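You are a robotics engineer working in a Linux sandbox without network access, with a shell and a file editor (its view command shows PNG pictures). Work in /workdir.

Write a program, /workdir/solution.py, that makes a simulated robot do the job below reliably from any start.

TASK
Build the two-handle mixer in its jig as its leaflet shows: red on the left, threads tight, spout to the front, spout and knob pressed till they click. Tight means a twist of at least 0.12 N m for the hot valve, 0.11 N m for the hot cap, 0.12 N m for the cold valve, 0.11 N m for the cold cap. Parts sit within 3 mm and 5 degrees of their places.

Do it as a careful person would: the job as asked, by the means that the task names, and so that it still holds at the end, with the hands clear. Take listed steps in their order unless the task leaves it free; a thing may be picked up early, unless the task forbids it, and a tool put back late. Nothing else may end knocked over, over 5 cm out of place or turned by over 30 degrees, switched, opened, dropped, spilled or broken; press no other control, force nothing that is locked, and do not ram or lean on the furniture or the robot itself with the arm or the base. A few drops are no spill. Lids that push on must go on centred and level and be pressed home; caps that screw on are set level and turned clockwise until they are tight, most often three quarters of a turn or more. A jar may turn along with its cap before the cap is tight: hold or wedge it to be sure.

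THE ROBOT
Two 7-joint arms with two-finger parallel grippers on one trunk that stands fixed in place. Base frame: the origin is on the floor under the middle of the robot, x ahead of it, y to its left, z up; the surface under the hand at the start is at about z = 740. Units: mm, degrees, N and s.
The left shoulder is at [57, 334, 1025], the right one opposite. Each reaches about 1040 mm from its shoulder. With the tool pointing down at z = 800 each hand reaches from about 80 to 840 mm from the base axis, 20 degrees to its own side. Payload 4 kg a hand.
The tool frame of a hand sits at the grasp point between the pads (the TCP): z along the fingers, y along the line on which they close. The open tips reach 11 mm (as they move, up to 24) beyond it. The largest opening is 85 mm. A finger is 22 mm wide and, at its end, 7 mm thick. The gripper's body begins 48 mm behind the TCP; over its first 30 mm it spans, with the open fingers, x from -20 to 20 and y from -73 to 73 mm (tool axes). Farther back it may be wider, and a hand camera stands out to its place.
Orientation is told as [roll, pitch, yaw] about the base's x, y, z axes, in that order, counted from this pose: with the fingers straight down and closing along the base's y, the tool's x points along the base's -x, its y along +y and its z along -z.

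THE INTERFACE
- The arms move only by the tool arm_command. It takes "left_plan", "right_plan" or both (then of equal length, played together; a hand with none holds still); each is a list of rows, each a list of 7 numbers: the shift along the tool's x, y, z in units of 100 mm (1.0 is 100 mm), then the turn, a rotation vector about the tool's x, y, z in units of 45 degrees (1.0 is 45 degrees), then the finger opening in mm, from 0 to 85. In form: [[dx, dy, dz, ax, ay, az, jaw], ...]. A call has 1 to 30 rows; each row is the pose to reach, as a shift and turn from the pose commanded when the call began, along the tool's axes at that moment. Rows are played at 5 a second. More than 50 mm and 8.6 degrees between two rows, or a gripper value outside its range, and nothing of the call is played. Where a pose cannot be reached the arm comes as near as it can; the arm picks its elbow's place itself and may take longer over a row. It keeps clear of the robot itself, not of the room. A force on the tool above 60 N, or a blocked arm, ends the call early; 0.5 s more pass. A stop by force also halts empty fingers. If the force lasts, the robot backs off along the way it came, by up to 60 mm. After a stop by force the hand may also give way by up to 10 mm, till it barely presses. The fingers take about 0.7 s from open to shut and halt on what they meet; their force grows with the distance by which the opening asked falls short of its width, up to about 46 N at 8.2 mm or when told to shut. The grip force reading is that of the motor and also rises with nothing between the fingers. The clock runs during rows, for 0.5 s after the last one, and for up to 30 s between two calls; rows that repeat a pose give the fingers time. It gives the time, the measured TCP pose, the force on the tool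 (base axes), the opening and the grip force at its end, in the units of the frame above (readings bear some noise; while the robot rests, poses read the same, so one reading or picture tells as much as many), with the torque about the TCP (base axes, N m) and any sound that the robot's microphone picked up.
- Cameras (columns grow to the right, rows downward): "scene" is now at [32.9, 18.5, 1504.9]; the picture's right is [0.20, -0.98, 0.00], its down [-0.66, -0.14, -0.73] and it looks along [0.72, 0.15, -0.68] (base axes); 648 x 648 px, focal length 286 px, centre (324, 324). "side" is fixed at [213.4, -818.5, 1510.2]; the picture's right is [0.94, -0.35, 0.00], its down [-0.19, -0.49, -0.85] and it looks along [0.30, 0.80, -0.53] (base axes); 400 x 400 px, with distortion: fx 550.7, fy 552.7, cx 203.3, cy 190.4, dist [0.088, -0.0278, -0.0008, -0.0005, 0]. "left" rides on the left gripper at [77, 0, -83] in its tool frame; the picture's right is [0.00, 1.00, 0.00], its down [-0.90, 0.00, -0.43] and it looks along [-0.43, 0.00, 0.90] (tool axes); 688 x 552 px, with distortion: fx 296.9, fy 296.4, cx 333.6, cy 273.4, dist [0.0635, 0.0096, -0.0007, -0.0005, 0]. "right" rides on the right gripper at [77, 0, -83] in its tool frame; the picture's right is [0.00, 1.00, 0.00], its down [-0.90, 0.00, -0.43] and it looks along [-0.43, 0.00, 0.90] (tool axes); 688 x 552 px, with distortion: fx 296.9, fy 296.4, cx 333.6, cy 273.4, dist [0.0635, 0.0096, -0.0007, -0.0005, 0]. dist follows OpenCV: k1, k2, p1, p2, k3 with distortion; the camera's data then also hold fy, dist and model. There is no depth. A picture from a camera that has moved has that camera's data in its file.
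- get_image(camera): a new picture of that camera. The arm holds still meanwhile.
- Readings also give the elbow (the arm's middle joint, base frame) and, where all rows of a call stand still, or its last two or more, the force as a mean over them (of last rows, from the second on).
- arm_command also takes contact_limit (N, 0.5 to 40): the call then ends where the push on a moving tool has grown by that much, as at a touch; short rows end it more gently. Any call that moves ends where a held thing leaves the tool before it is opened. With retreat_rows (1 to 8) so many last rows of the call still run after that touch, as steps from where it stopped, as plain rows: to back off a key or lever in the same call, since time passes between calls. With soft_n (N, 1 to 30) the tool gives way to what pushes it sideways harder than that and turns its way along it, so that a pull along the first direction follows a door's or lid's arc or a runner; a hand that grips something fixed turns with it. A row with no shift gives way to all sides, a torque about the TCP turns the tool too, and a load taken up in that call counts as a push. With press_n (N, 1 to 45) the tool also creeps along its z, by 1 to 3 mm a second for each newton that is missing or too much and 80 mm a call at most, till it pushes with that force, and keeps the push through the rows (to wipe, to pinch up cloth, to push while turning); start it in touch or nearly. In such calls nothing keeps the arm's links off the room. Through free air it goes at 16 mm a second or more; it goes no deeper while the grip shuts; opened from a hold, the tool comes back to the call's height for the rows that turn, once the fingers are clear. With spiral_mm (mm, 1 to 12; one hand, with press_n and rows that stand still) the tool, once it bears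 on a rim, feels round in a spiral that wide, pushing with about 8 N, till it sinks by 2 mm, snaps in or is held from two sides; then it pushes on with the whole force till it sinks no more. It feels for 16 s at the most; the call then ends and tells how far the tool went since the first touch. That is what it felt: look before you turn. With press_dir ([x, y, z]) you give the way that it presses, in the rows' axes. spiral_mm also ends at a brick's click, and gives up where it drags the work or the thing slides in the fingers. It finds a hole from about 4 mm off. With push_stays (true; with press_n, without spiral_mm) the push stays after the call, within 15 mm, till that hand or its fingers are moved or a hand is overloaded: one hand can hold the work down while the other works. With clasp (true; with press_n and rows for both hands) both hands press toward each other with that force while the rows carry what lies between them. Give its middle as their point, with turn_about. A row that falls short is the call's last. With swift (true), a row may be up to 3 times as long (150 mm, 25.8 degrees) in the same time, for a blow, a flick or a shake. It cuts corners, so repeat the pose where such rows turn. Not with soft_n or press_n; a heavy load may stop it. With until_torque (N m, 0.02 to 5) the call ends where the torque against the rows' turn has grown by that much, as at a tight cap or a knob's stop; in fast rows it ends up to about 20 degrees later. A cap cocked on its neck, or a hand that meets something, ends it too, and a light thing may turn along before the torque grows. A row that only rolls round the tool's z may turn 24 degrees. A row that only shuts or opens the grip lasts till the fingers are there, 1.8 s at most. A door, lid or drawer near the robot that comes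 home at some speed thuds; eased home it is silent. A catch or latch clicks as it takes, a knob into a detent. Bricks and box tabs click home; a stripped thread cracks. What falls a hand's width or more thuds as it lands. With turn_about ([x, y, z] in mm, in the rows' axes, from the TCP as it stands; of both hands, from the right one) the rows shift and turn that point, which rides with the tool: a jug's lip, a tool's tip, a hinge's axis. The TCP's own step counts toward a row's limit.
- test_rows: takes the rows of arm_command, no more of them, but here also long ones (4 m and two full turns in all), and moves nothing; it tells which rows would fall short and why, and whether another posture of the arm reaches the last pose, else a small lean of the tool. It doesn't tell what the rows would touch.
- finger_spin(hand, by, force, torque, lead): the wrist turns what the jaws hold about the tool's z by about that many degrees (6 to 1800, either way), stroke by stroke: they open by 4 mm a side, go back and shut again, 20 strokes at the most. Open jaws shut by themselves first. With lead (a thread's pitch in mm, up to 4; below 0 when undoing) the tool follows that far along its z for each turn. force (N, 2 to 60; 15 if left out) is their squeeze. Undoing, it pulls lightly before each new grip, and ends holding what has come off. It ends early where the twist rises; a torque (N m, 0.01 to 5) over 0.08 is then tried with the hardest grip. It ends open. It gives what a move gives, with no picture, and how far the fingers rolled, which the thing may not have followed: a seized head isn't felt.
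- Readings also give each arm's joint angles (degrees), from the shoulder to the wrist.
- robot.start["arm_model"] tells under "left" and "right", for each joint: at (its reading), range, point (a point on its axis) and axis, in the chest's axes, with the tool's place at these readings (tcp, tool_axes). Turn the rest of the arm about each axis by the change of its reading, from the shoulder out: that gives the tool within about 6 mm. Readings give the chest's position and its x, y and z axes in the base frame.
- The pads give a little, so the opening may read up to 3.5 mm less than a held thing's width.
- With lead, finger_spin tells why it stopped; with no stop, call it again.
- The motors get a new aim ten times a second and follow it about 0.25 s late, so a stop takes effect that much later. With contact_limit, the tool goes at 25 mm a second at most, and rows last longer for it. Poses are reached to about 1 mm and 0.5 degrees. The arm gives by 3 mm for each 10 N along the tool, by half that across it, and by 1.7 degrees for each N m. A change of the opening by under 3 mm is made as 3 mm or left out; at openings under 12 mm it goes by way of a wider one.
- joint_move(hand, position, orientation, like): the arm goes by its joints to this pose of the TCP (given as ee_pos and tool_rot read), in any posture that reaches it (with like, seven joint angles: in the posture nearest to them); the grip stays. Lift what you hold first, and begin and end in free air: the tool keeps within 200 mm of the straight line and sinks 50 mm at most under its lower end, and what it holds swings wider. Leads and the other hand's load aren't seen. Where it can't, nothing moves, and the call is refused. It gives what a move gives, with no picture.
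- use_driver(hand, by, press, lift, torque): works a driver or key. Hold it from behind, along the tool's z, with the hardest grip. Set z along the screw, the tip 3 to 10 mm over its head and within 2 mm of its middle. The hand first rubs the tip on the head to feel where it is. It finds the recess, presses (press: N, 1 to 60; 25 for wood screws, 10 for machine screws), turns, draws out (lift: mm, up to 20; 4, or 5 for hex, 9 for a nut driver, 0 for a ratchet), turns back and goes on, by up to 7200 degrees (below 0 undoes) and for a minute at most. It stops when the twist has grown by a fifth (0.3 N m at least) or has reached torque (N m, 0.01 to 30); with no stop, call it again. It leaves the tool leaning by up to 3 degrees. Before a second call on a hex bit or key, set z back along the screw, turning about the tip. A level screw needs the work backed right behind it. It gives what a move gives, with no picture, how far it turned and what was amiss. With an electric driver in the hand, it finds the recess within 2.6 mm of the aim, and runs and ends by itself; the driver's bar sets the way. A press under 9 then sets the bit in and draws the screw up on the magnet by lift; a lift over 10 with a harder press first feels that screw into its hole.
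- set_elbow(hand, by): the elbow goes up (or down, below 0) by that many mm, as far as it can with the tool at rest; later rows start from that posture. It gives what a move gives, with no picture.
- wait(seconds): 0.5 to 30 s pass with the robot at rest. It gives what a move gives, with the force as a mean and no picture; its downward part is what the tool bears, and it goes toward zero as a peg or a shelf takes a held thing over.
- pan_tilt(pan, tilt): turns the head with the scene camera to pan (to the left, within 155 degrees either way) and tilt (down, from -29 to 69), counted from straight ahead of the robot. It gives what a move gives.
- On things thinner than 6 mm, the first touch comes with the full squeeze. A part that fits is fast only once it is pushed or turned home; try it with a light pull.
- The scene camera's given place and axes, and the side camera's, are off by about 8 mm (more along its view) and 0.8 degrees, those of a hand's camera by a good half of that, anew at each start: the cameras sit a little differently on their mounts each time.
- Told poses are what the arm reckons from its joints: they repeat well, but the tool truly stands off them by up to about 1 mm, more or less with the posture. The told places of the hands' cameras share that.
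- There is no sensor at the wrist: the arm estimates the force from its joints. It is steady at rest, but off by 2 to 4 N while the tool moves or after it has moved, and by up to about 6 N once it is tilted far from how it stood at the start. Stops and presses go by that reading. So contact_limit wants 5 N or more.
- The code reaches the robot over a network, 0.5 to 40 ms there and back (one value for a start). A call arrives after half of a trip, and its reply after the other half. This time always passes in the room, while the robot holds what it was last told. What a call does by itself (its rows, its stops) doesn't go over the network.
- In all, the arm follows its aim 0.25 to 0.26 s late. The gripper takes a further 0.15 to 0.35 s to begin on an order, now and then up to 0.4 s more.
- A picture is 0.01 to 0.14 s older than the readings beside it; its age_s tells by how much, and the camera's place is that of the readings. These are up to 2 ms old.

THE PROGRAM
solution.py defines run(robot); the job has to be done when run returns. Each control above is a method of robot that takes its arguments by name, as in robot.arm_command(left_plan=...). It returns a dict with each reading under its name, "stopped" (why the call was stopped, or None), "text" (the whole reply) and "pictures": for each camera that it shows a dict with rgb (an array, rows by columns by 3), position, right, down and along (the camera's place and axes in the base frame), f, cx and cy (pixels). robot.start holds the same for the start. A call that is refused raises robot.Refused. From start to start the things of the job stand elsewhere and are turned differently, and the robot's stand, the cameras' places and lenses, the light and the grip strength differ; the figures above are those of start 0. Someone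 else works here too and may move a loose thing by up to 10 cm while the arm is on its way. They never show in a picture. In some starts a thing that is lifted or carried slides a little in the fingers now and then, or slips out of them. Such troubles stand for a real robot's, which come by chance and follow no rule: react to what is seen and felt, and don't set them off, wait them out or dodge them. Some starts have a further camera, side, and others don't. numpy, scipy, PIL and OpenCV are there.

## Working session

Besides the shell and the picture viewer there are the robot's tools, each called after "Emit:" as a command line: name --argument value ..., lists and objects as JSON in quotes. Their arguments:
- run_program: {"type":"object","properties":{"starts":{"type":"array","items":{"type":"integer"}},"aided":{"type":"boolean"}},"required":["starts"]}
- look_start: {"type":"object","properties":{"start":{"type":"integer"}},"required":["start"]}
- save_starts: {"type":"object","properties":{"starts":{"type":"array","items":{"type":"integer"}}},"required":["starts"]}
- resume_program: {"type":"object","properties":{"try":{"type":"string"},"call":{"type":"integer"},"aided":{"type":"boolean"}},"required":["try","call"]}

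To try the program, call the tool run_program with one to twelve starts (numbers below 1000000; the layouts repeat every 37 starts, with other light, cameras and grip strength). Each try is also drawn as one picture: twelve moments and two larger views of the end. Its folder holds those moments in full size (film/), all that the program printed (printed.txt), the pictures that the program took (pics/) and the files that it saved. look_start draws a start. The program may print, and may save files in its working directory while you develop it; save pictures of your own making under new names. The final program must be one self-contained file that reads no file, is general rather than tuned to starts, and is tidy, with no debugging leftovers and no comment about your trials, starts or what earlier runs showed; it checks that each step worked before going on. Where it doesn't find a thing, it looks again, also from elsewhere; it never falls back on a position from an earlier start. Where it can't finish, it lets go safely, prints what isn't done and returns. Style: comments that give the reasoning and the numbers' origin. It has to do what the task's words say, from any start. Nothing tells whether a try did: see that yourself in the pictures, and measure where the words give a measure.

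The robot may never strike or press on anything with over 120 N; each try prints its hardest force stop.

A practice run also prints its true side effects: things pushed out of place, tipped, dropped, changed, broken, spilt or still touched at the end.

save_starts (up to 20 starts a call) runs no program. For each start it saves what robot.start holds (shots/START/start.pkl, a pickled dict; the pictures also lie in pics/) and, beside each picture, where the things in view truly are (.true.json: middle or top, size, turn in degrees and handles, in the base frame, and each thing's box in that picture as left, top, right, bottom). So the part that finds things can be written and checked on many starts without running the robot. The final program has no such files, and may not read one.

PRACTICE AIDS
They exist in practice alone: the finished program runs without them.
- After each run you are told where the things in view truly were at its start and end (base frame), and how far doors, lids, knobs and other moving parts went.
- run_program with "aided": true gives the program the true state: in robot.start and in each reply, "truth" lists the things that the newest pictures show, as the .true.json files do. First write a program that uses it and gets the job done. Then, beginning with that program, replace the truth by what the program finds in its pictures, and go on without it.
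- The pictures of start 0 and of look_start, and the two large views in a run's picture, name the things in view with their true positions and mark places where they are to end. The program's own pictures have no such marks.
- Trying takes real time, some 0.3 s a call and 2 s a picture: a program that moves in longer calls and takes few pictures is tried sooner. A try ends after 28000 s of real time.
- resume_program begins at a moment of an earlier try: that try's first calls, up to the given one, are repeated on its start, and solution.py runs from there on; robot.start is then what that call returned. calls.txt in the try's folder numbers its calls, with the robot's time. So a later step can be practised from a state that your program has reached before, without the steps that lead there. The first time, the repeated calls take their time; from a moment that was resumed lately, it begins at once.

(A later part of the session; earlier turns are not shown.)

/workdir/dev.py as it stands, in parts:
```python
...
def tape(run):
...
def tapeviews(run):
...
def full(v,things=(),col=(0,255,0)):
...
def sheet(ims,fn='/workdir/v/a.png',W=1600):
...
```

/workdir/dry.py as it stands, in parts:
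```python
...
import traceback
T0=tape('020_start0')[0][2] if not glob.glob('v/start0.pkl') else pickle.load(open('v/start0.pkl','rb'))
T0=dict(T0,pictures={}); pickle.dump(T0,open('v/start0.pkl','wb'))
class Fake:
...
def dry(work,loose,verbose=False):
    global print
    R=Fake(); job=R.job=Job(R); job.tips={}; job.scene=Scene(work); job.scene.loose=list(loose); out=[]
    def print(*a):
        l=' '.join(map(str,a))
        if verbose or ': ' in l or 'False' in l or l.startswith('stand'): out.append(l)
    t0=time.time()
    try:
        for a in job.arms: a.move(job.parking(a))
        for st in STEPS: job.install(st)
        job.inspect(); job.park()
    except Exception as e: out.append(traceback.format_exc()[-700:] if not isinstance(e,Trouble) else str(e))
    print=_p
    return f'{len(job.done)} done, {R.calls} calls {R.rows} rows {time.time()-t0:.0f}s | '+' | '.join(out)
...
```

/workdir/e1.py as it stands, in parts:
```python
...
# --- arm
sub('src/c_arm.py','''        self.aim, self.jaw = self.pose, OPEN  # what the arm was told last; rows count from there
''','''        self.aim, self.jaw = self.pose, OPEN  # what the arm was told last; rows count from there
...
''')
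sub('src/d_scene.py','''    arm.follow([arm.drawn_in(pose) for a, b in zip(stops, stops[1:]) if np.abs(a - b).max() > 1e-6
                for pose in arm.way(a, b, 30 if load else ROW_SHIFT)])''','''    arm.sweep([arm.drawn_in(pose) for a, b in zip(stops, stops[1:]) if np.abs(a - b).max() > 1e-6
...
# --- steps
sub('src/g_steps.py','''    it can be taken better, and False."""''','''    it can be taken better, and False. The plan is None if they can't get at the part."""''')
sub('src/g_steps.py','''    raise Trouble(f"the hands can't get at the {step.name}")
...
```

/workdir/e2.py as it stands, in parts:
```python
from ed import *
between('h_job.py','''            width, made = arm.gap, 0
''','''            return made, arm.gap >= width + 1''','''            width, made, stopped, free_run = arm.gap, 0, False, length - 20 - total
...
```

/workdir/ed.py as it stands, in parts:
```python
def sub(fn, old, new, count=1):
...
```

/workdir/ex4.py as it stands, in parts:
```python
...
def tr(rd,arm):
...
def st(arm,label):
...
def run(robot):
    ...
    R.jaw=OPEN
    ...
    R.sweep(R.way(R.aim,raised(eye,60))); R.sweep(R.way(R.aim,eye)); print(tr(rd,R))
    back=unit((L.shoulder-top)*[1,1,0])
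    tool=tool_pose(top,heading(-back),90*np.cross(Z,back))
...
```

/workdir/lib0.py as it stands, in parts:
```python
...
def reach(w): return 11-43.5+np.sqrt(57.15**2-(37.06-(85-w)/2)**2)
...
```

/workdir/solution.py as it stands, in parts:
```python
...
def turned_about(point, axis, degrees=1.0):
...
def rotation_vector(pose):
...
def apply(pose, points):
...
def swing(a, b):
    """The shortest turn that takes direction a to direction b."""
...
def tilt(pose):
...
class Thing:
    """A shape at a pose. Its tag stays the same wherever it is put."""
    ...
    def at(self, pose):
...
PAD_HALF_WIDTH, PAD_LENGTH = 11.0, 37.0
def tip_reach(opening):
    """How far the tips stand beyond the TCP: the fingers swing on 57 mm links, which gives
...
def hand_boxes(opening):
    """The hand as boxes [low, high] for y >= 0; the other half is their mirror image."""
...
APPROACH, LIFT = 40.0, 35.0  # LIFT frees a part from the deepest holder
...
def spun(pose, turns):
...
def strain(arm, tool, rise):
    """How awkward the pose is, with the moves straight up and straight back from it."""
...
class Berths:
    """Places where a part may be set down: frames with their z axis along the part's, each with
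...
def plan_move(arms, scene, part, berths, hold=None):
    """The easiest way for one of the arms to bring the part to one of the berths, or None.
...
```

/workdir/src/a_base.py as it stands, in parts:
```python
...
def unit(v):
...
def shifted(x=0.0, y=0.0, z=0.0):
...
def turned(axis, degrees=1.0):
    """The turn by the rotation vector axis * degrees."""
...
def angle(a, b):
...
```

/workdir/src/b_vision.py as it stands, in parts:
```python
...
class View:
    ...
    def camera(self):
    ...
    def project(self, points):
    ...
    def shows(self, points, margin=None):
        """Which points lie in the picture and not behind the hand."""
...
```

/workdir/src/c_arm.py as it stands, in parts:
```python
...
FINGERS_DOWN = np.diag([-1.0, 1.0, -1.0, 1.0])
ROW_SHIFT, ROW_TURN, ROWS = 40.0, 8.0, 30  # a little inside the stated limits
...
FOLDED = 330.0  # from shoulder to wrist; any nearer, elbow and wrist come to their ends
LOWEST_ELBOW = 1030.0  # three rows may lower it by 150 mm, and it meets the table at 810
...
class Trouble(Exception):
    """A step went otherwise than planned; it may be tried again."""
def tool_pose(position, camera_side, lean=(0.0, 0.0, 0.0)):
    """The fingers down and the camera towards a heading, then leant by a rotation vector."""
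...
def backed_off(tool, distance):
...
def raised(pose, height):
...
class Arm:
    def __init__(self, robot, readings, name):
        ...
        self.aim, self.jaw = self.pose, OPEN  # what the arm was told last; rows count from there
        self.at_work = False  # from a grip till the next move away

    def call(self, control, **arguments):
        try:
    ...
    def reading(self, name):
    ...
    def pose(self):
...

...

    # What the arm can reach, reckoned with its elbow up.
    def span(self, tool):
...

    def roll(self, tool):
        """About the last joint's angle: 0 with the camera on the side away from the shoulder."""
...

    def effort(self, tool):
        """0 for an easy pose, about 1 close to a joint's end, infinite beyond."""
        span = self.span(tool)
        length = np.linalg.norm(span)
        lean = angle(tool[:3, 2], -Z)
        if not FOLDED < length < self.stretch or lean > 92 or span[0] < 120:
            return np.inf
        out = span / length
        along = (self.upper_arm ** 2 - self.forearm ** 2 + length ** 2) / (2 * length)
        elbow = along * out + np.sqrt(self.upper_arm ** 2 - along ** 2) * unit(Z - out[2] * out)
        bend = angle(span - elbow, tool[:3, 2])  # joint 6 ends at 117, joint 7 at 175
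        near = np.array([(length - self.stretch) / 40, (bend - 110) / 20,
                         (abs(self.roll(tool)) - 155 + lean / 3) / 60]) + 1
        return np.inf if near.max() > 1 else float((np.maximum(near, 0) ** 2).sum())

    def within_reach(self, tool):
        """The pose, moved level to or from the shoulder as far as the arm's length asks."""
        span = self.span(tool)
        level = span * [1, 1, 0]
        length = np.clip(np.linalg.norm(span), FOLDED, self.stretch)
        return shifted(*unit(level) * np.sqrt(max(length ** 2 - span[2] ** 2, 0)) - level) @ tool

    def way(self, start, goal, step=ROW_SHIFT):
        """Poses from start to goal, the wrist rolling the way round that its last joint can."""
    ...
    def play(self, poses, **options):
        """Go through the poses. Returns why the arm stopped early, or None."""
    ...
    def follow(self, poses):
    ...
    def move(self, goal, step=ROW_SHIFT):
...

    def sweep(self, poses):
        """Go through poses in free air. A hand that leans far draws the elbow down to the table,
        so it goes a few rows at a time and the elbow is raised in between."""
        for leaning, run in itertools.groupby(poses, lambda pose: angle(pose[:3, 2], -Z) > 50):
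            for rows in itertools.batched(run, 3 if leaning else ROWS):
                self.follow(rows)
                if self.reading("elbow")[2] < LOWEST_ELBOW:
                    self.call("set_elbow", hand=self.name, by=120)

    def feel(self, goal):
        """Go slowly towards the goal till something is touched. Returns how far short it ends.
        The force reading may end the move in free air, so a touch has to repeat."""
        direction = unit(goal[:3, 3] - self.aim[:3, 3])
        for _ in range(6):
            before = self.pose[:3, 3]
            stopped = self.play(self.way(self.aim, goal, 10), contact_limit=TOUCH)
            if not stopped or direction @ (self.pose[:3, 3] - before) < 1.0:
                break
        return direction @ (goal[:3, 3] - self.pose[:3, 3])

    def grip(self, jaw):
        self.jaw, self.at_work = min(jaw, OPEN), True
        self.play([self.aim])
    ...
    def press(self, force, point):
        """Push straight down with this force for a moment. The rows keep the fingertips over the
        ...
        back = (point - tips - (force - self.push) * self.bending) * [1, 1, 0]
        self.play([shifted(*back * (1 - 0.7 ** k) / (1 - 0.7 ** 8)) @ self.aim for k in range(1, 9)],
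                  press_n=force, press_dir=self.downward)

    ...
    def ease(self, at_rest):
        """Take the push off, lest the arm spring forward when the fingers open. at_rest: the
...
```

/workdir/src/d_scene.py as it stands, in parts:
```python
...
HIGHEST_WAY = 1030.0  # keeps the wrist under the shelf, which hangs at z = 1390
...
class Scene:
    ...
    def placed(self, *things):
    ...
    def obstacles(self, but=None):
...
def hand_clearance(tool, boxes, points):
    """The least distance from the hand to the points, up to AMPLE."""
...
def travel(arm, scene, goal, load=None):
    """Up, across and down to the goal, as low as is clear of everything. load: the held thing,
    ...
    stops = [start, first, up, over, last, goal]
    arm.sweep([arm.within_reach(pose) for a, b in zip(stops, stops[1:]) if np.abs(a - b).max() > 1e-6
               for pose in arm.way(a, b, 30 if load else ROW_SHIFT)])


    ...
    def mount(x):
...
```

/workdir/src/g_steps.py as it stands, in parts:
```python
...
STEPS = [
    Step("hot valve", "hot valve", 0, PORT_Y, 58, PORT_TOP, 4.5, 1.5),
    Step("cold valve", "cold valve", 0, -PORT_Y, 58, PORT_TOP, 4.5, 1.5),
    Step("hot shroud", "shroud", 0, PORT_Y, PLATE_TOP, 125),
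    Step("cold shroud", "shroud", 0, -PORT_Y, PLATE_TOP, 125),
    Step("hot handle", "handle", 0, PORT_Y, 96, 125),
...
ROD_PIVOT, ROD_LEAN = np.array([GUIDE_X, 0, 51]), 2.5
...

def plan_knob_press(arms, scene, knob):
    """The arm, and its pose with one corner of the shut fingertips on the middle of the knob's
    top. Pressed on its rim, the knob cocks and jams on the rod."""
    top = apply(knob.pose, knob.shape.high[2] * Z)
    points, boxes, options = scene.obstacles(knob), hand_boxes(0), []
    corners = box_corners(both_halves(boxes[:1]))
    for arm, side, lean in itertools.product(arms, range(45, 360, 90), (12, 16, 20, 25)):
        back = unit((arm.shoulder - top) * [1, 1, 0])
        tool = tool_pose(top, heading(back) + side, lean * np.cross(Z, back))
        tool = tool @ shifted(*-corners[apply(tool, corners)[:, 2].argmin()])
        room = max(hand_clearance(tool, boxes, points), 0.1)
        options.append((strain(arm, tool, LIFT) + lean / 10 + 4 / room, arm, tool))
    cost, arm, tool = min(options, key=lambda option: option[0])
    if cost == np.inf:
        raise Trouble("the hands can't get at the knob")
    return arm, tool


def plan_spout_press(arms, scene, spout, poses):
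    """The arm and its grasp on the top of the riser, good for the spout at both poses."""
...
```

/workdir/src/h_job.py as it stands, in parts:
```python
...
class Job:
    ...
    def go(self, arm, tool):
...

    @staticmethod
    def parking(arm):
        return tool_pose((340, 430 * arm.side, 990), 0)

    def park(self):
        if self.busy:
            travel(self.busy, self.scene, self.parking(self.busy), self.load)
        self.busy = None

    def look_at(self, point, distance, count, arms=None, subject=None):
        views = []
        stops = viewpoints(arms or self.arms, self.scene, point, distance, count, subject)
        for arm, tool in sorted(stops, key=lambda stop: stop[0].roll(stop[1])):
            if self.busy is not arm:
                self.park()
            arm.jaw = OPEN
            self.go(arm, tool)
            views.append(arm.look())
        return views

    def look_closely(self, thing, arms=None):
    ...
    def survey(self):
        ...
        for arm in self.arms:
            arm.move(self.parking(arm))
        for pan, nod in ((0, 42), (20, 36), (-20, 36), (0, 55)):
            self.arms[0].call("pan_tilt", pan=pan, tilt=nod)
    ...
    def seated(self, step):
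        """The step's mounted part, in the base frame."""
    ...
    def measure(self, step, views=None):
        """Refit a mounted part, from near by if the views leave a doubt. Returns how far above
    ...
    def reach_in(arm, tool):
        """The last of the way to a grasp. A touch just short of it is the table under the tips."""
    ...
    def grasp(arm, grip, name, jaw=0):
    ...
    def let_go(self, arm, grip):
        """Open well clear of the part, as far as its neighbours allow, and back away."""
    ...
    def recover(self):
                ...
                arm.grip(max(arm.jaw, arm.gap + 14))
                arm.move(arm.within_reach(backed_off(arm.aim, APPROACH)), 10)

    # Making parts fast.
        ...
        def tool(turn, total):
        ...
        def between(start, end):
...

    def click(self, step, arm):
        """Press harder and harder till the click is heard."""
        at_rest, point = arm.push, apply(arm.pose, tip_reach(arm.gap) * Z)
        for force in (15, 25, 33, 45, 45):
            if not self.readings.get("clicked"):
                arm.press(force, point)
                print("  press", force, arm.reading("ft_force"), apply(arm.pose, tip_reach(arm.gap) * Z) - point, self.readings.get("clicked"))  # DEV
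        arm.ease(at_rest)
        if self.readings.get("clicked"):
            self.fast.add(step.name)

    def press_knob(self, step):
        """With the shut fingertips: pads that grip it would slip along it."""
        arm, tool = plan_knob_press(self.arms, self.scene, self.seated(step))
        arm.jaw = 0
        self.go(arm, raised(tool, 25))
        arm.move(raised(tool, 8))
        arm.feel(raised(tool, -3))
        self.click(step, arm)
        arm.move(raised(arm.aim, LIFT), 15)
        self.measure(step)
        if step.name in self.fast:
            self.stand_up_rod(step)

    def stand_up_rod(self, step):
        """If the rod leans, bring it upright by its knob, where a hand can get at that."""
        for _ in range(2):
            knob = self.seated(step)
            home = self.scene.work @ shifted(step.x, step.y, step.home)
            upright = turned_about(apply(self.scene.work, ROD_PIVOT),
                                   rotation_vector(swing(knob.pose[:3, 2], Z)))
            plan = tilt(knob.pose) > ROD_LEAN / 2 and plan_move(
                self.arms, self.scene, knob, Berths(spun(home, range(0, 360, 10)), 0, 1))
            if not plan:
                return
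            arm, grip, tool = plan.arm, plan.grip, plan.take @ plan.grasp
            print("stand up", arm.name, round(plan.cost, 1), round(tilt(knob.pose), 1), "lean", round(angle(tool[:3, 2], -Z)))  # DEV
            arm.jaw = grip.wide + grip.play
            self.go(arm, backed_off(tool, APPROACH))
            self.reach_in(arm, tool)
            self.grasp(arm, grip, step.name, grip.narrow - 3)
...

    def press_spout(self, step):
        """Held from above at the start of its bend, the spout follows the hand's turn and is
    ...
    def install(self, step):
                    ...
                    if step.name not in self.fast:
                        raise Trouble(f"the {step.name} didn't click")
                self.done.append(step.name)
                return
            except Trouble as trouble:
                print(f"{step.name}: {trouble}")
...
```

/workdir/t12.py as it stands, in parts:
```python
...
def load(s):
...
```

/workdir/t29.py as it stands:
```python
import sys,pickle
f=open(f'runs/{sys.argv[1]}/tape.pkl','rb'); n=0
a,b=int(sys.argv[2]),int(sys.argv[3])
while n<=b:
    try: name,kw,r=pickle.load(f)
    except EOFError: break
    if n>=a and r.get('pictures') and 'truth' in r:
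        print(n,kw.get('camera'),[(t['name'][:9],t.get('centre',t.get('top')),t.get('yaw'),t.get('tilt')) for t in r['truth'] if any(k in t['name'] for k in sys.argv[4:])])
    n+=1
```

```bash
cd /workdir && cat > t41.py <<'EOF'
exec(open('dev.py').read())
import re
T0=pickle.load(open('v/start0.pkl','rb')); A={n[0].upper():Arm(None,dict(T0),n) for n in('left','right')}
for fn in sorted(glob.glob('runs/02[12]_*/log.txt')):
    rows=[]
    for l in open(fn):
        m=re.match(r'(\d+) t\S+ w\S+ ([LR]) (\S+) .*?\[([-\d.,]+)\] \[([-\d.,]+)\] F.* q\[([-\d,]+)\] e\[([-\d,]+)\]',l)
        if not m: continue
        p,r,q,e=[np.array(m[k].split(','),float) for k in (4,5,6,7)]
        a=A[m[2]]; tool=shifted(*p)@turned(Z,r[2])@turned(Y,r[1])@turned(X,r[0])@FINGERS_DOWN
        span=a.span(tool); L=np.linalg.norm(span); out=span/L
        along=(a.upper_arm**2-a.forearm**2+L**2)/(2*L); rad=np.sqrt(max(a.upper_arm**2-along**2,0))
        z=tool[:3,2]; fol=along*out-rad*unit(z-(z@out)*out); al=angle(span-fol,out); be=angle(z,out)
        up=along*out+rad*unit(Z-out[2]*out)
        rows.append((e[2],int(m[1]),round(angle(z,-Z)),round(L),round(be-al),round(1025+fol[2]),round(1025+up[2]),int(q[4]),int(q[5])))
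    rows.sort(); print(fn[5:-8],'elbow %d call %d lean %d span %d b-a %d follow %d up %d q5 %d q6 %d'%rows[0], '| lowest predicted',min((r[5],r[4],r[0],r[2]) for r in rows if r[4]>-25))
EOF
python t41.py; python t35.py 022_start13 022_start14 022_start20 022_start25 022_start3 022_start32 022_start5 022_start9 | cut -c1-220
```

```text
021_start11 elbow 995 call 404 lean 80 span 477 b-a 0 follow 1002 up 1243 q5 11 q6 0 | lowest predicted (966, 26, 1170.0, 81)
021_start14 elbow 1130 call 63 lean 51 span 598 b-a 39 follow 1173 up 1248 q5 21 q6 40 | lowest predicted (1087, 70, 1134.0, 51)
021_start20 elbow 943 call 62 lean 80 span 497 b-a 1 follow 955 up 1196 q5 40 q6 2 | lowest predicted (888, 4, 1134.0, 90)
021_start25 elbow 1039 call 63 lean 70 span 502 b-a 11 follow 1051 up 1232 q5 8 q6 12 | lowest predicted (1051, 11, 1039.0, 70)
021_start3 elbow 1050 call 65 lean 70 span 430 b-a 1 follow 1069 up 1267 q5 68 q6 2 | lowest predicted (1052, -2, 1067.0, 71)
021_start32 elbow 826 call 62 lean 90 span 515 b-a 8 follow 854 up 1141 q5 35 q6 9 | lowest predicted (854, 8, 826.0, 90)
021_start5 elbow 1050 call 62 lean 69 span 494 b-a 5 follow 1066 up 1242 q5 22 q6 5 | lowest predicted (1066, 5, 1050.0, 69)
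021_start6 elbow 983 call 61 lean 81 span 471 b-a 8 follow 955 up 1203 q5 35 q6 9 | lowest predicted (935, 16, 997.0, 84)
021_start9 elbow 796 call 68 lean 90 span 434 b-a 6 follow 857 up 1155 q5 67 q6 13 | lowest predicted (833, 1, 812.0, 90)
022_start13 elbow 1144 call 506 lean 30 span 706 b-a 43 follow 1139 up 1139 q5 -20 q6 43 | lowest predicted (1045, 22, 1189.0, 70)
022_start14 elbow 1134 call 509 lean 50 span 676 b-a 70 follow 1087 up 1137 q5 -42 q6 77 | lowest predicted (1087, 70, 1134.0, 50)
022_start20 elbow 940 call 68 lean 80 span 496 b-a 1 follow 949 up 1194 q5 38 q6 1 | lowest predicted (949, 1, 940.0, 80)
022_start25 elbow 1044 call 65 lean 70 span 502 b-a 12 follow 1056 up 1234 q5 7 q6 12 | lowest predicted (1056, 12, 1044.0, 70)
022_start3 elbow 1054 call 67 lean 70 span 431 b-a 1 follow 1073 up 1268 q5 70 q6 3 | lowest predicted (1056, -2, 1073.0, 70)
022_start32 elbow 842 call 64 lean 90 span 507 b-a 6 follow 866 up 1157 q5 34 q6 8 | lowest predicted (854, 8, 912.0, 90)
022_start5 elbow 1037 call 64 lean 70 span 495 b-a 5 follow 1055 up 1237 q5 23 q6 6 | lowest predicted (1054, 5, 1037.0, 70)
022_start6 elbow 1019 call 62 lean 90 span 431 b-a -5 follow 839 up 1167 q5 -71 q6 -36 | lowest predicted (817, -3, 1112.0, 91)
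022_start9 elbow 963 call 64 lean 90 span 459 b-a 0 follow 852 up 1166 q5 85 q6 -23 | lowest predicted (838, 1, 1066.0, 90)
start13 hot 0/-10/175 ... <1088S> 3/-8/152 <1102S> 5/-6/153 <1111S> 5/-6/153 5/-6/153 5/-6/154 0/-10/147 <1140> 0/-10/147
start13 cold -87/-110/-152 ... <1182S> -85/-107/176 <1187S> -81/-103/179 <1193S> -81/-103/179 -81/-103/179 -81/-103/179 -88/-110/172 <1222> -88/-110/172
start14 hot -179/140/106 ... <1083S> -177/141/99 <1105S> -172/146/100 <1109S> -172/146/100 -172/146/100 -172/146/100 -179/140/91 <1138> -179/140/91
start14 cold -89/-169/-161 ... <1104S> -84/-164/-171 <1108S> -86/-167/-176 <1115S> -86/-167/-176 -86/-167/-176 -86/-167/-176 -89/-170/-180 <1144> -89/-169/-179
start20 hot 88/95/38 ... 87/95/11 87/95/11 87/95/11 91/99/15 <1123S> 91/99/15 91/99/15 91/99/15 87/95/11 <1152> 87/95/11
start20 cold 91/-151/-163 ... <1124S> 94/-148/166 <1131S> 92/-150/164 <1136S> 92/-150/164 92/-150/164 92/-150/164 91/-151/163 <1165> 91/-151/163
start25 hot 93/120/-142 ... 92/120/-163 92/120/-163 92/120/-162 96/124/-163 <1121S> 96/124/-163 96/124/-163 97/124/-163 92/120/-170 <1151> 92/120/-170
start25 cold -176/-140/-161 ... <1092S> -173/-137/-179 <1096S> -173/-137/176 <1103S> -173/-137/176 -173/-137/176 -173/-137/176 -177/-140/167 <1132> -177/-140/167
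start3 hot -93/120/-53 ... <1161S> -93/121/-87 <1186S> -89/125/-83 <1190S> -89/125/-83 -89/125/-83 -89/125/-83 -94/120/-88 <1219> -94/120/-88
start3 cold 173/-140/-148 ... <1121S> 174/-138/-176 <1125S> 178/-135/-175 <1129S> 178/-135/-175 178/-135/-175 178/-135/-175 172/-140/177 <1158> 173/-140/177
start32 hot -178/136/-149 ... -179/136/-171 -178/137/-175 <1120S> -176/139/-177 <1123S> -177/139/-177 -177/139/-177 -177/139/-177 -179/136/178 <1153> -179/136/179
start32 cold 179/-170/-133 ... <1096S> -176/-165/-148 <1104S> -177/-166/-149 <1115S> -177/-166/-149 -177/-166/-149 -177/-166/-149 179/-170/-160 <1144> 179/-170/-160
start5 hot -178/120/-64 ... <1115S> -175/123/-88 <1119S> -174/124/-90 <1125S> -174/124/-90 -174/124/-90 -174/124/-90 -179/119/-95 <1154> -179/119/-95
start5 cold -97/-170/-153 ... <1119S> -94/-168/176 <1122S> -93/-166/176 <1130S> -93/-166/176 -93/-166/176 -93/-166/176 -97/-170/171 <1159> -97/-170/171
start9 hot 177/143/146 ... <1109S> -179/146/121 <1116S> -180/146/116 <1121S> -180/146/116 -180/146/116 -180/146/116 177/142/112 <1151> 177/143/112
start9 cold 87/150/135 ... <1074S> 89/152/130 <1096S> 92/156/125 <1102S> 92/156/125 92/156/125 92/156/125 87/150/118 <1131> 87/150/118
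```

```bash
cd /workdir && for s in 3 5 9 13; do grep -n "measure cold handle\|measure hot handle" runs/022_start$s/log.txt | cut -c1-90; done; ./lg.sh 022_start3 "plan cold handle" 16 | cut -c1-130; n=$(grep -m1 -A2 "plan cold handle" runs/022_start3/log.txt | tail -1 | cut -d' ' -f1); python t29.py 022_start3 $n $((n+16)) handle | cut -c1-200
```

```text
258:# measure hot handle -0.1 0.55 off [ 0. -0.] yaw -1.3 [650.6  50.9]
282:# measure cold handle 0.2 0.46 off [-0.  0.] yaw 81.6 [649.2  50.1]
276:# measure hot handle -0.2 0.51 off [-0.  -0.1] yaw 4.1 [700.   50.7]
300:# measure cold handle -0.2 0.55 off [-0.  0.] yaw 82.3 [699.8  50.8]
263:# measure hot handle -0.1 0.49 off [0. 0.] yaw -0.9 [649.1  -0. ]
287:# measure cold handle 0.2 0.51 off [-0. -0.] yaw -1.3 [650.1   0.3]
744:# measure hot handle -0.3 0.42 off [0. 0.] yaw -3.0 [649.2  -0.3]
745:# measure cold handle 0.3 0.52 off [0. 0.] yaw -3.0 [649.2  -0.3]
273:# measure hot handle -0.5 0.53 off [ 0. -0.] yaw 2.6 [699.6  49.7]
297:# measure cold handle 0.1 0.45 off [0. 0.] yaw 2.8 [700.7  49.2]
780:# measure hot handle 0.0 0.41 off [-0. -0.] yaw 3.3 [699.3  49.7]
781:# measure cold handle 0.0 0.4 off [-0. -0.] yaw 2.5 [699.3  49.7]
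# plan cold handle True right 3.5 [691.1 -76.5 760.5] 0 lean 10 10
218 R c9 [685.4,-84.9,816.8] [0.0,9.9,-128.6] F[-1.2,-1.8,1.7] T-0.01 g48.5 
# before 0.44 [-0.2 0.1 0.3]
220 R c1 [686.4,-82.0,799.2] [-0.1,9.9,-129.7] F[-1.5,-1.5,1.1] T-0.16 g48.5 
221 R c3 feel [688.9,-79.0,778.0] [-0.1,9.9,-129.6] F[-2.0,-1.2,1.8] T-0.22 g48.5 
222 R c1 [688.6,-79.5,779.5] [0.0,9.7,-129.7] F[-2.4,-2.7,4.4] T-0.29 g32.5 
223 R c3 [689.3,-79.2,813.4] [-0.1,9.9,-129.7] F[-1.2,0.1,-1.6] T-0.17 g32.5 
224 R c8 [648.0,-2.6,912.9] [-0.1,10.0,-135.1] F[0.0,-1.8,0.9] T0.03 g32.5 
# in hand [37.5 37.5] 0 [-0.2 0. 1.7] [-0. 1.6 0. ]
226 R c1 [647.1,-3.6,909.5] [-0.1,10.1,-135.1] F[0.1,-0.5,0.8] T0.06 g32.5 
227 R c4 feel [646.9,-3.8,884.1] [0.0,10.0,-135.1] F[-2.1,-0.4,1.2] T-0.02 g32.5 ['row 4 : touch
228 R c2 feel [646.9,-3.7,884.0] [0.2,10.0,-135.1] F[-1.7,0.3,0.5] T-0.05 g32.5 ['row 2 : touch
# lower 9.3
229 R c1 [647.0,-3.3,883.9] [0.2,10.0,-134.6] F[-0.1,1.1,1.3] T-0.03 g65.2 
230 R c3 [642.4,-7.9,923.1] [0.2,10.0,-134.6] F[-1.2,-1.1,1.3] T-0.09 g65.2 
219 right [('cross han', [650.0, 101.0, 856.0], -93.0, 0), ('cross han', [691.0, -77.0, 760.0], -175.0, 0)]
225 right [('cross han', [650.0, 101.0, 856.0], -93.0, 0), ('cross han', [650.0, 0.0, 895.0], 180.0, 6)]
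231 right [('cross han', [650.0, 101.0, 856.0], -93.0, 0), ('cross han', [650.0, -1.0, 856.0], 173.0, 0)]
234 left [('cross han', [650.0, 101.0, 856.0], -93.0, 0), ('cross han', [650.0, -1.0, 856.0], 173.0, 0)]
```

```bash
cd /workdir && ls v | head -40; ls pics | head; ls start0/pics
```

```text
a.png
b.png
cal_020_start0.pkl
cal_020_start1.pkl
cal_020_start13.pkl
cal_020_start26.pkl
cal_020_start7.pkl
cal_021_start25.pkl
d1.txt
dry.txt
loose11.pkl
loose5.pkl
mounts.pkl
o1.txt
p0.png
p1.png
p10.png
p11.png
p12.png
p13.png
p2.png
p3.png
p4.png
p5.png
p6.png
p7.png
p8.png
p9.png
src_019
src_020
src_021
src_022
start0.pkl
t019.pkl
000_left.json
000_left.png
000_right.json
000_right.png
000_scene.json
000_scene.png
000_side.json
000_side.png
```

```bash
cd /workdir && cat > t42.py <<'EOF'
exec(open('dev.py').read())
T,arms,V=tapeviews('022_start20')
c=np.array([1012.,24,873])
best=sorted([v for v in V if v.shows(np.array([c+[0,150,0],c+[0,-150,0],c+[-50,0,-100],c+[50,0,90]]),0).all()],key=lambda v:np.linalg.norm(v.camera[:3,3]-c))
print(len(best),[round(np.linalg.norm(v.camera[:3,3]-c)) for v in best[:5]])
v=best[0]
up=unit(np.array([0.48,0,0.88])); g=np.mgrid[170:-170:-0.4,200:-200:-0.4]
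P=c+g[0][...,None]*up+g[1][...,None]*Y
uv=v.project(P.reshape(-1,3)).reshape(*P.shape[:2],2).astype(np.float32)
cv2.imwrite('v/a.png',cv2.remap(v.rgb,uv[...,0],uv[...,1],cv2.INTER_CUBIC)[...,::-1])
EOF
python t42.py
```

```text
3 [428, 483, 504]
```

View /workdir/v/a.png

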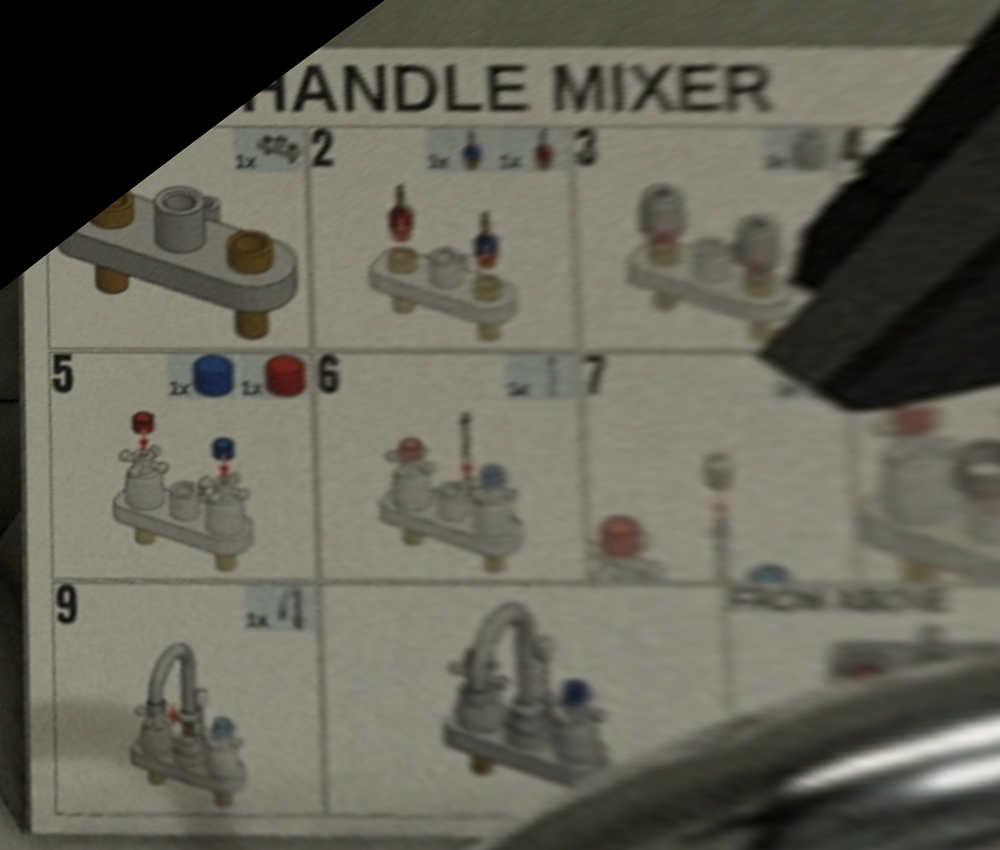

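```bash
cd /workdir && python - <<'EOF'
import json,glob,numpy as np
for s in range(37):
    T={}
    for f in glob.glob(f'shots/{s}/pics/*.true.json'):
        for t in json.load(open(f))['things']: T.setdefault(t['name'],t)
    if 'mixer leaflet' in T and 'tap body' in T:
        l=T['mixer leaflet']; b=np.array(T['tap body']['centre'])-[7,0,43]
        if s%4==0: print(s,b[:2],np.array(l['centre'])-b,{k:v for k,v in l.items() if k in('size','tilt','yaw','foot_top_z')})
    other=[(n,[int(c) for c in np.array(t.get('centre',t.get('top')))-b],[int(c) for c in t['size']]) for n,t in T.items() if not any(k in n for k in('valve','cap','shroud','handle','rod','spout','tap','leaflet'))]
    other=[o for o in other if abs(o[1][1])<700 and -450<o[1][0]<400 and -20<o[1][2]<200]
    if other: print('   ',s,other)
EOF
```

```text
Traceback (most recent call last):
  File "<stdin>", line 9, in <module>
NameError: name 'b' is not defined
```

```bash
cd /workdir && python - <<'EOF'
import json,glob,numpy as np
for s in range(37):
    T={}
    for f in glob.glob(f'shots/{s}/pics/*.true.json'):
        for t in json.load(open(f))['things']: T.setdefault(t['name'],t)
    if 'tap body' not in T: continue
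    b=np.array(T['tap body']['centre'])-[7,0,43]
    if 'mixer leaflet' in T:
        l=T['mixer leaflet']
        if s%4==0: print(s,b[:2],np.array(l['centre'])-b,{k:v for k,v in l.items() if k in('size','tilt','yaw','foot_top_z')})
    other=[(n,[int(c) for c in np.array(t.get('centre',t.get('top')))-b],[int(c) for c in t['size']]) for n,t in T.items() if not any(k in n for k in('valve','cap','shroud','handle','rod','spout','tap','leaflet'))]
    other=[o for o in other if abs(o[1][1])<700 and -450<o[1][0]<400 and -20<o[1][2]<200]
    if other: print('   ',s,other)
EOF
grep -h -o "mixer leaflet[^;]*" -r runs/*/printed.txt | head -3; python - <<'EOF'
import pickle,glob
for fn in glob.glob('/workdir/runs/022_*/tape.pkl')[:5]:
    f=open(fn,'rb'); got=None; body=None
    for _ in range(700):
        try: n,k,r=pickle.load(f)
        except EOFError: break
        for t in r.get('truth') or []:
            if 'leaflet' in t['name']: got=t
            if 'tap body' in t['name']: body=t['centre']
        if got and body: break
    print(body,got)
EOF
```

```text
[657.0, 50.0, 793.0] {'name': 'mixer leaflet', 'centre': [960.0, 50.0, 873.0], 'size': [420.0, 193.0, 265.0], 'yaw': -90.0, 'tilt': 0, 'foot_top_z': [740.0, 1005.0]}
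[707.0, 50.0, 793.0] {'name': 'mixer leaflet', 'centre': [1010.0, 50.0, 873.0], 'size': [420.0, 193.0, 265.0], 'yaw': -90.0, 'tilt': 0, 'foot_top_z': [740.0, 1005.0]}
[707.0, 0.0, 793.0] {'name': 'mixer leaflet', 'centre': [1016.0, 25.0, 873.0], 'size': [420.0, 193.0, 265.0], 'yaw': -90.0, 'tilt': 0, 'foot_top_z': [740.0, 1005.0]}
[607.0, -50.0, 793.0] {'name': 'mixer leaflet', 'centre': [910.0, -50.0, 873.0], 'size': [420.0, 193.0, 265.0], 'yaw': -90.0, 'tilt': 0, 'foot_top_z': [740.0, 1005.0]}
[707.0, 50.0, 793.0] {'name': 'mixer leaflet', 'centre': [1017.0, 105.0, 873.0], 'size': [420.0, 193.0, 265.0], 'yaw': -89.0, 'tilt': 0, 'foot_top_z': [740.0, 1005.0]}Traceback (most recent call last):
  File "<stdin>", line 11, in <module>
KeyError: 'size'
```

```bash
cd /workdir && cat > t42.py <<'EOF'
exec(open('dev.py').read())
T,arms,V=tapeviews('022_start20')
c=np.array([955.,190,754])
best=sorted([v for v in V if 628<v.n<660 and v.shows(np.array([c]),30).all()],key=lambda v:np.linalg.norm(v.camera[:3,3]-c))
print([(v.n,round(np.linalg.norm(v.camera[:3,3]-c))) for v in best[:5]],[t for t in best[0].truth if 'swan' in t['name']])
sheet([full(v) for v in best[:2]])
EOF
python t42.py
```

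```text
[(641, 356), (633, 428), (651, 504)] [{'name': 'swan spout', 'centre': [955.0, 190.0, 754.0], 'size': [32.0, 117.0, 167.0], 'yaw': -71.0, 'tilt': 94, 'foot_top_z': [731.0, 778.0]}]
```

View /workdir/v/a.png

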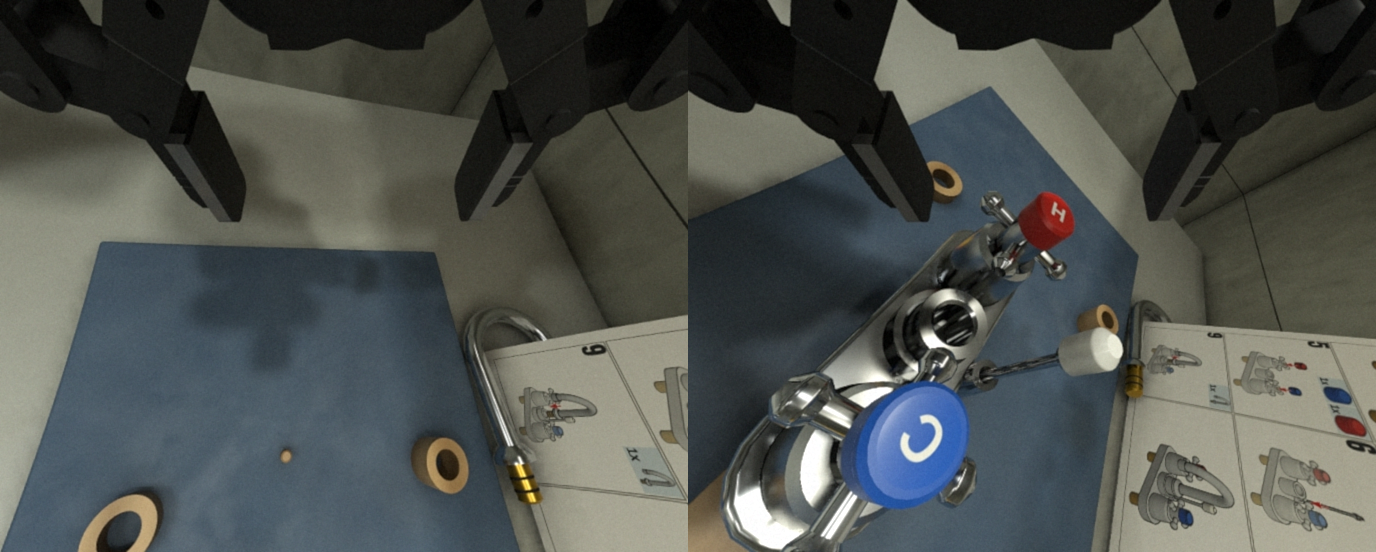

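```bash
cd /workdir && grep -H "^# [a-z ]*: " runs/02[012]_*/log.txt | grep -v "didn't click" | sed 's/runs\///; s/\/log.txt:#//' | uniq -c | cut -c1-110
```

```text
      1 020_start0 hot cap: the hot cap has been moved
      1 020_start0 spout: no clear way for the left hand
      1 020_start1 hot valve: the part slipped out of the fingers
      3 020_start1 spout: the spout has been moved
      1 020_start1 spout: no clear way for the left hand
      1 020_start13 spout: no clear way for the left hand
      1 020_start25 hot handle: the hot handle won't go in
      1 020_start25 hot handle: the hot handle isn't on its seat
      1 020_start25 hot handle: the hot handle isn't where it was
      1 020_start25 hot handle: the hot handle won't go in
      2 020_start26 spout: no clear way for the left hand
      1 020_start7 hot shroud: the shroud isn't between the fingers
      1 020_start7 spout: no clear way for the left hand
      1 021_start20 cold handle: the part slipped out of the fingers
      1 021_start20 hot cap: the part slipped out of the fingers
      1 021_start25 cold valve: a call was refused: row 1 steps farther than a row can; nothing moved
      8 021_start25 hot handle: the hands can't get at the hot handle
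      1 021_start3 cold handle: the cold handle won't go in
      7 021_start3 knob: the knob won't go in
      1 021_start32 knob: the knob isn't on its seat
      7 021_start32 knob: the hands can't get at the knob
      1 021_start6 hot valve: a call was refused: row 1 steps farther than a row can; nothing moved
      1 021_start6 hot valve: the hot valve isn't between the fingers
      1 021_start6 hot valve: a call was refused: row 1 steps farther than a row can; nothing moved
      2 021_start6 hot valve: the hot valve isn't between the fingers
      1 021_start6 ring: the part slipped out of the fingers
      1 021_start9 hot valve: the left arm stopped: stopped in row 3 (left hand): the arm was blocked (upper a
      3 021_start9 hot shroud: the part slipped out of the fingers
      1 022_start13 hot cap: the part slipped out of the fingers
      1 022_start13 ring: the part slipped out of the fingers
      1 022_start14 hot valve: the hot valve isn't where it was
      1 022_start14 hot valve: the part slipped out of the fingers
      1 022_start20 cold valve: the part slipped out of the fingers
      1 022_start20 ring: the part slipped out of the fingers
      1 022_start20 spout: the part slipped out of the fingers
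      2 022_start20 spout: the spout wasn't found
      1 022_start3 cold cap: the cold cap isn't where it was
      4 022_start6 hot valve: the right arm stopped: out of reach
      8 022_start6 cold valve: the right arm stopped: out of reach
```

```bash
cd /workdir && cat > /tmp/p.py <<'EOF'
from ed import *
between('c_arm.py','    def effort(self, tool):','    def within_reach','''    def effort(self, tool):
        """0 for an easy pose, about 1 close to a limit, infinite beyond."""
        span, fingers = self.span(tool), tool[:3, 2]
        length, lean = np.linalg.norm(span), angle(fingers, -Z)
        if not FOLDED < length < self.stretch or lean > 92 or span[0] < 120:
            return np.inf
        out = span / length
        along = (self.upper_arm ** 2 - self.forearm ** 2 + length ** 2) / (2 * length)

        def elbow(side):
            return along * out + np.sqrt(self.upper_arm ** 2 - along ** 2) * unit(side - side @ out * out)

        # The arm tends to swing its elbow to the side opposite to where the fingers point, and
        # can't raise it from there unless the wrist is bent well backward.
        swung = elbow(-fingers)
        backward = angle(span - swung, out) - angle(fingers, out)
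        sag = -swung[2] if backward < 25 else -np.inf
        near = 1 + np.array([(length - self.stretch) / 40, (sag - 15) / 100,
                             (angle(span - elbow(Z), fingers) - 110) / 20,  # joint 6 ends at 117
                             (abs(self.roll(tool)) - 155 + lean / 3) / 60])  # joint 7 at 175
        return np.inf if near.max() > 1 else float((np.maximum(near, 0) ** 2).sum())

''')
sub('c_arm.py','    # What the arm can reach, reckoned with its elbow up.','    # What the arm can reach.')
between('c_arm.py','    def sweep(self, poses):','    def feel(','''    def sweep(self, poses):
        """Go through poses in free air. A hand that leans far draws the elbow down to the table,
        so it goes a few rows at a time and the elbow is raised in between."""
        poses = [self.aim] + [self.within_reach(pose) for pose in poses]
        poses = [pose for leg in itertools.pairwise(poses) for pose in self.way(*leg, ROW_SHIFT + 5)]
        for leaning, run in itertools.groupby(poses, lambda pose: angle(pose[:3, 2], -Z) > 50):
            for rows in itertools.batched(run, 3 if leaning else ROWS):
                self.follow(rows)
                if self.reading("elbow")[2] < LOWEST_ELBOW:
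                    self.call("set_elbow", hand=self.name, by=120)

    @property
    def parking(self):
        return tool_pose((340, 430 * self.side, 990), 0)

    def unwind(self):
        """Go to the parking place by the joints, into the posture that the arm first had there."""
        self.call("joint_move", hand=self.name, position=self.parking[:3, 3].tolist(),
                  orientation=[0, 0, 180], like=self.rest_posture.tolist())
        self.aim = self.pose

''')
sub('c_arm.py','''        self.at_work = False  # from a grip till the next move away
''','''        self.at_work = False  # from a grip till the next move away
        self.rest_posture = None
''')
sub('d_scene.py','''    arm.sweep([arm.within_reach(pose) for a, b in zip(stops, stops[1:]) if np.abs(a - b).max() > 1e-6
''','''    arm.sweep([pose for a, b in itertools.pairwise(stops) if np.abs(a - b).max() > 1e-6
''')
between('h_job.py','    @staticmethod\n    def parking(arm):','    def look_at(','''    def park(self):
        """The arm's posture depends on the way it came: its elbow drifts outward over time, and a
        hand that has leant far may come back with its wrist bent the wrong way round."""
        arm, self.busy = self.busy, None
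        if not arm:
            return
        try:
            travel(arm, self.scene, arm.parking)
            if arm.reading("elbow")[2] > 1400 and arm.reading("joint angles")[5] > 0:
                return
        except Trouble:  # a move by the joints may sink 50 mm, so it begins over everything
            arm.play(arm.way(arm.aim, arm.within_reach(raised(arm.aim, HIGHEST_WAY - arm.aim[2, 3]))))
        print("unwind", arm.name)  # DEV
        arm.unwind()

''')
sub('h_job.py','''            arm.move(self.parking(arm))
''','''            arm.move(arm.parking)
            arm.rest_posture = arm.reading("joint angles")
''')
sub('h_job.py','''                arm.move(arm.within_reach(backed_off(arm.aim, APPROACH)), 10)
''','''                arm.move(arm.within_reach(backed_off(arm.aim, APPROACH)), 10)
''')
between('h_job.py','    def click(self, step, arm):','    def press_spout(','''    def click(self, step, arm):
        """Press harder and harder till the click is heard. Small steps of force let pads that
        begin to slip go only a few millimetres."""
        at_rest, point = arm.push, apply(arm.pose, tip_reach(arm.gap) * Z)
        for force in range(12, 46, 3):
            stopped = arm.press(force, point)
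            sunk = point[2] - apply(arm.pose, tip_reach(arm.gap) * Z)[2]
            print("  press", force, arm.reading("ft_force"), apply(arm.pose, tip_reach(arm.gap) * Z) - point, self.readings.get("clicked"))  # DEV
            if self.readings["clicked"]:
                self.fast.add(step.name)
            if self.readings["clicked"] or stopped or sunk > 5:
                break
        arm.ease(at_rest)

    def press_knob(self, step):
        """The knob clicks only while it is straight on the rod, and a push on its top cocks it
        unless the pushing face is level. So the pads hold it; they pass on 23 to 31 N. If that
        is too little, the flat of the shut fingers takes over."""
        self.hold_knob(step)
        if step.name not in self.fast:
            arm, tool = plan_knob_press(self.arms, self.scene, self.seated(step))
            arm.jaw = 0
            self.go(arm, raised(tool, 25))
            arm.move(raised(tool, 8))
            arm.feel(raised(tool, -3))
            self.click(step, arm)
            arm.move(raised(arm.aim, LIFT), 15)
            self.measure(step)

    def hold_knob(self, step):
        """Take the knob, stand the rod upright by it, and press it if it hasn't clicked yet."""
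        knob = self.seated(step)
        upright = turned_about(apply(self.scene.work, ROD_PIVOT),
                               rotation_vector(swing(knob.pose[:3, 2], Z)))
        plan = plan_move(self.arms, self.scene, knob,
                         Berths(spun(upright @ knob.pose, range(0, 360, 10)), 0, 1))
        if not plan:
            return
        arm, grip, tool = plan.arm, plan.grip, plan.take @ plan.grasp
        print("hold knob", arm.name, round(plan.cost, 1), round(tilt(knob.pose), 1), "lean", round(angle(tool[:3, 2], -Z)))  # DEV
        arm.jaw = grip.wide + grip.play
        self.go(arm, backed_off(tool, APPROACH))
        self.reach_in(arm, tool)
        self.grasp(arm, grip, step.name)
        arm.move(upright @ tool, 2)
        self.mount(step, knob.at(upright @ knob.pose))
        if step.name not in self.fast:
            self.click(step, arm)
        self.let_go(arm, grip)
        self.measure(step)

    def stand_up_rod(self, step):
        for _ in range(3):
            if tilt(self.seated(step).pose) > ROD_LEAN / 2:
                self.hold_knob(step)

''')
sub('h_job.py','''                        raise Trouble(f"the {step.name} didn't click")
''','''                        raise Trouble(f"the {step.name} didn't click")
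                if step.kind == "knob":
                    self.stand_up_rod(step)
''')
sub('c_arm.py','''        self.play([shifted(*back * (1 - 0.7 ** k) / (1 - 0.7 ** 8)) @ self.aim for k in range(1, 9)],
                  press_n=force, press_dir=self.downward)''','''        rows = [shifted(*back * (1 - 0.7 ** k) / (1 - 0.7 ** 6)) @ self.aim for k in range(1, 7)]
        return self.play(rows, press_n=force, press_dir=self.downward)''')
between('g_steps.py','def plan_knob_press(','def plan_spout_press','''def plan_knob_press(arms, scene, knob):
    """The arm, and its pose with a level face of the shut fingers on the knob's top: their ends
    or, where the arm is too short for that, their side."""
    top = apply(knob.pose, knob.shape.high[2] * Z)
    points, boxes, options = scene.obstacles(knob), hand_boxes(0), []
    for arm, side in itertools.product(arms, range(0, 360, 15)):
        tipped = 90 * np.cross(apply(turned(Z, side), X), Z)
        for tool in (backed_off(tool_pose(top, side), tip_reach(0)),
                     tool_pose(top, side, tipped) @ shifted(PAD_HALF_WIDTH, 0, 8 - tip_reach(0))):
            room = max(hand_clearance(tool, boxes, points), 0.1)
            options.append((strain(arm, tool, LIFT) + 4 / room, arm, tool))
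    cost, arm, tool = min(options, key=lambda option: option[0])
    if cost > 20:
        raise Trouble("the hands can't get at the knob")
    return arm, tool


''')
EOF
PYTHONPATH=. python /tmp/p.py && sed -i 's/job.parking(a)/a.parking/' dry.py && python - <<'EOF'
s=open('/workdir/ex4.py').read()
i=s.index("    back=unit((L.shoulder")
s=s[:i]+"""    scene=Scene(shifted(650.3,0.3,750)); scene.keep_out=[]
    for stp in STEPS[:10]: scene.mounted[stp.name]=Thing(stp.kind,shifted(stp.x,stp.y,stp.home+1.5*stp.clicks))
    arm,tool=plan_knob_press([L],scene,scene.placed(scene.mounted['knob'])[0]); print(tool,L.effort(tool))
    L.rest_posture=np.array([-20,10,0,125,0,45,-30.]); print(L.reading('joint angles'))
    L.unwind(); print(L.reading('joint angles'),L.reading('elbow'),L.pose[:3,3],rd['time_s'])
    L.jaw=0; travel(L,scene,raised(tool,25)); print(L.reading('joint angles'),L.reading('elbow'))
    L.move(raised(tool,8)); L.feel(raised(tool,-3)); st(L,'touch'); print(tr(rd,R))
    point=apply(L.pose,tip_reach(0)*Z)
    for force in range(12,46,3):
        L.press(force,point)
        st(L,force); 
        if rd['clicked']: break
    print(tr(rd,R))
    L.move(raised(L.aim,45)); travel(L,scene,L.parking); print(L.reading('joint angles'),L.reading('elbow'))
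"""
open('/workdir/ex4.py','w').write(s)
EOF
grep -m2 "340\.[0-9],4[23]" runs/022_start9/log.txt | grep -o "q\[.*\] e\[[^]]*\]"; cat src/[a-h]_*.py ex4.py > solution.py; python -c "import solution"
```

```text
q[-23,3,-3,115,0,62,20] e[76,343,1445]
q[-85,35,-99,114,36,76,-26] e[67,567,1372]
```

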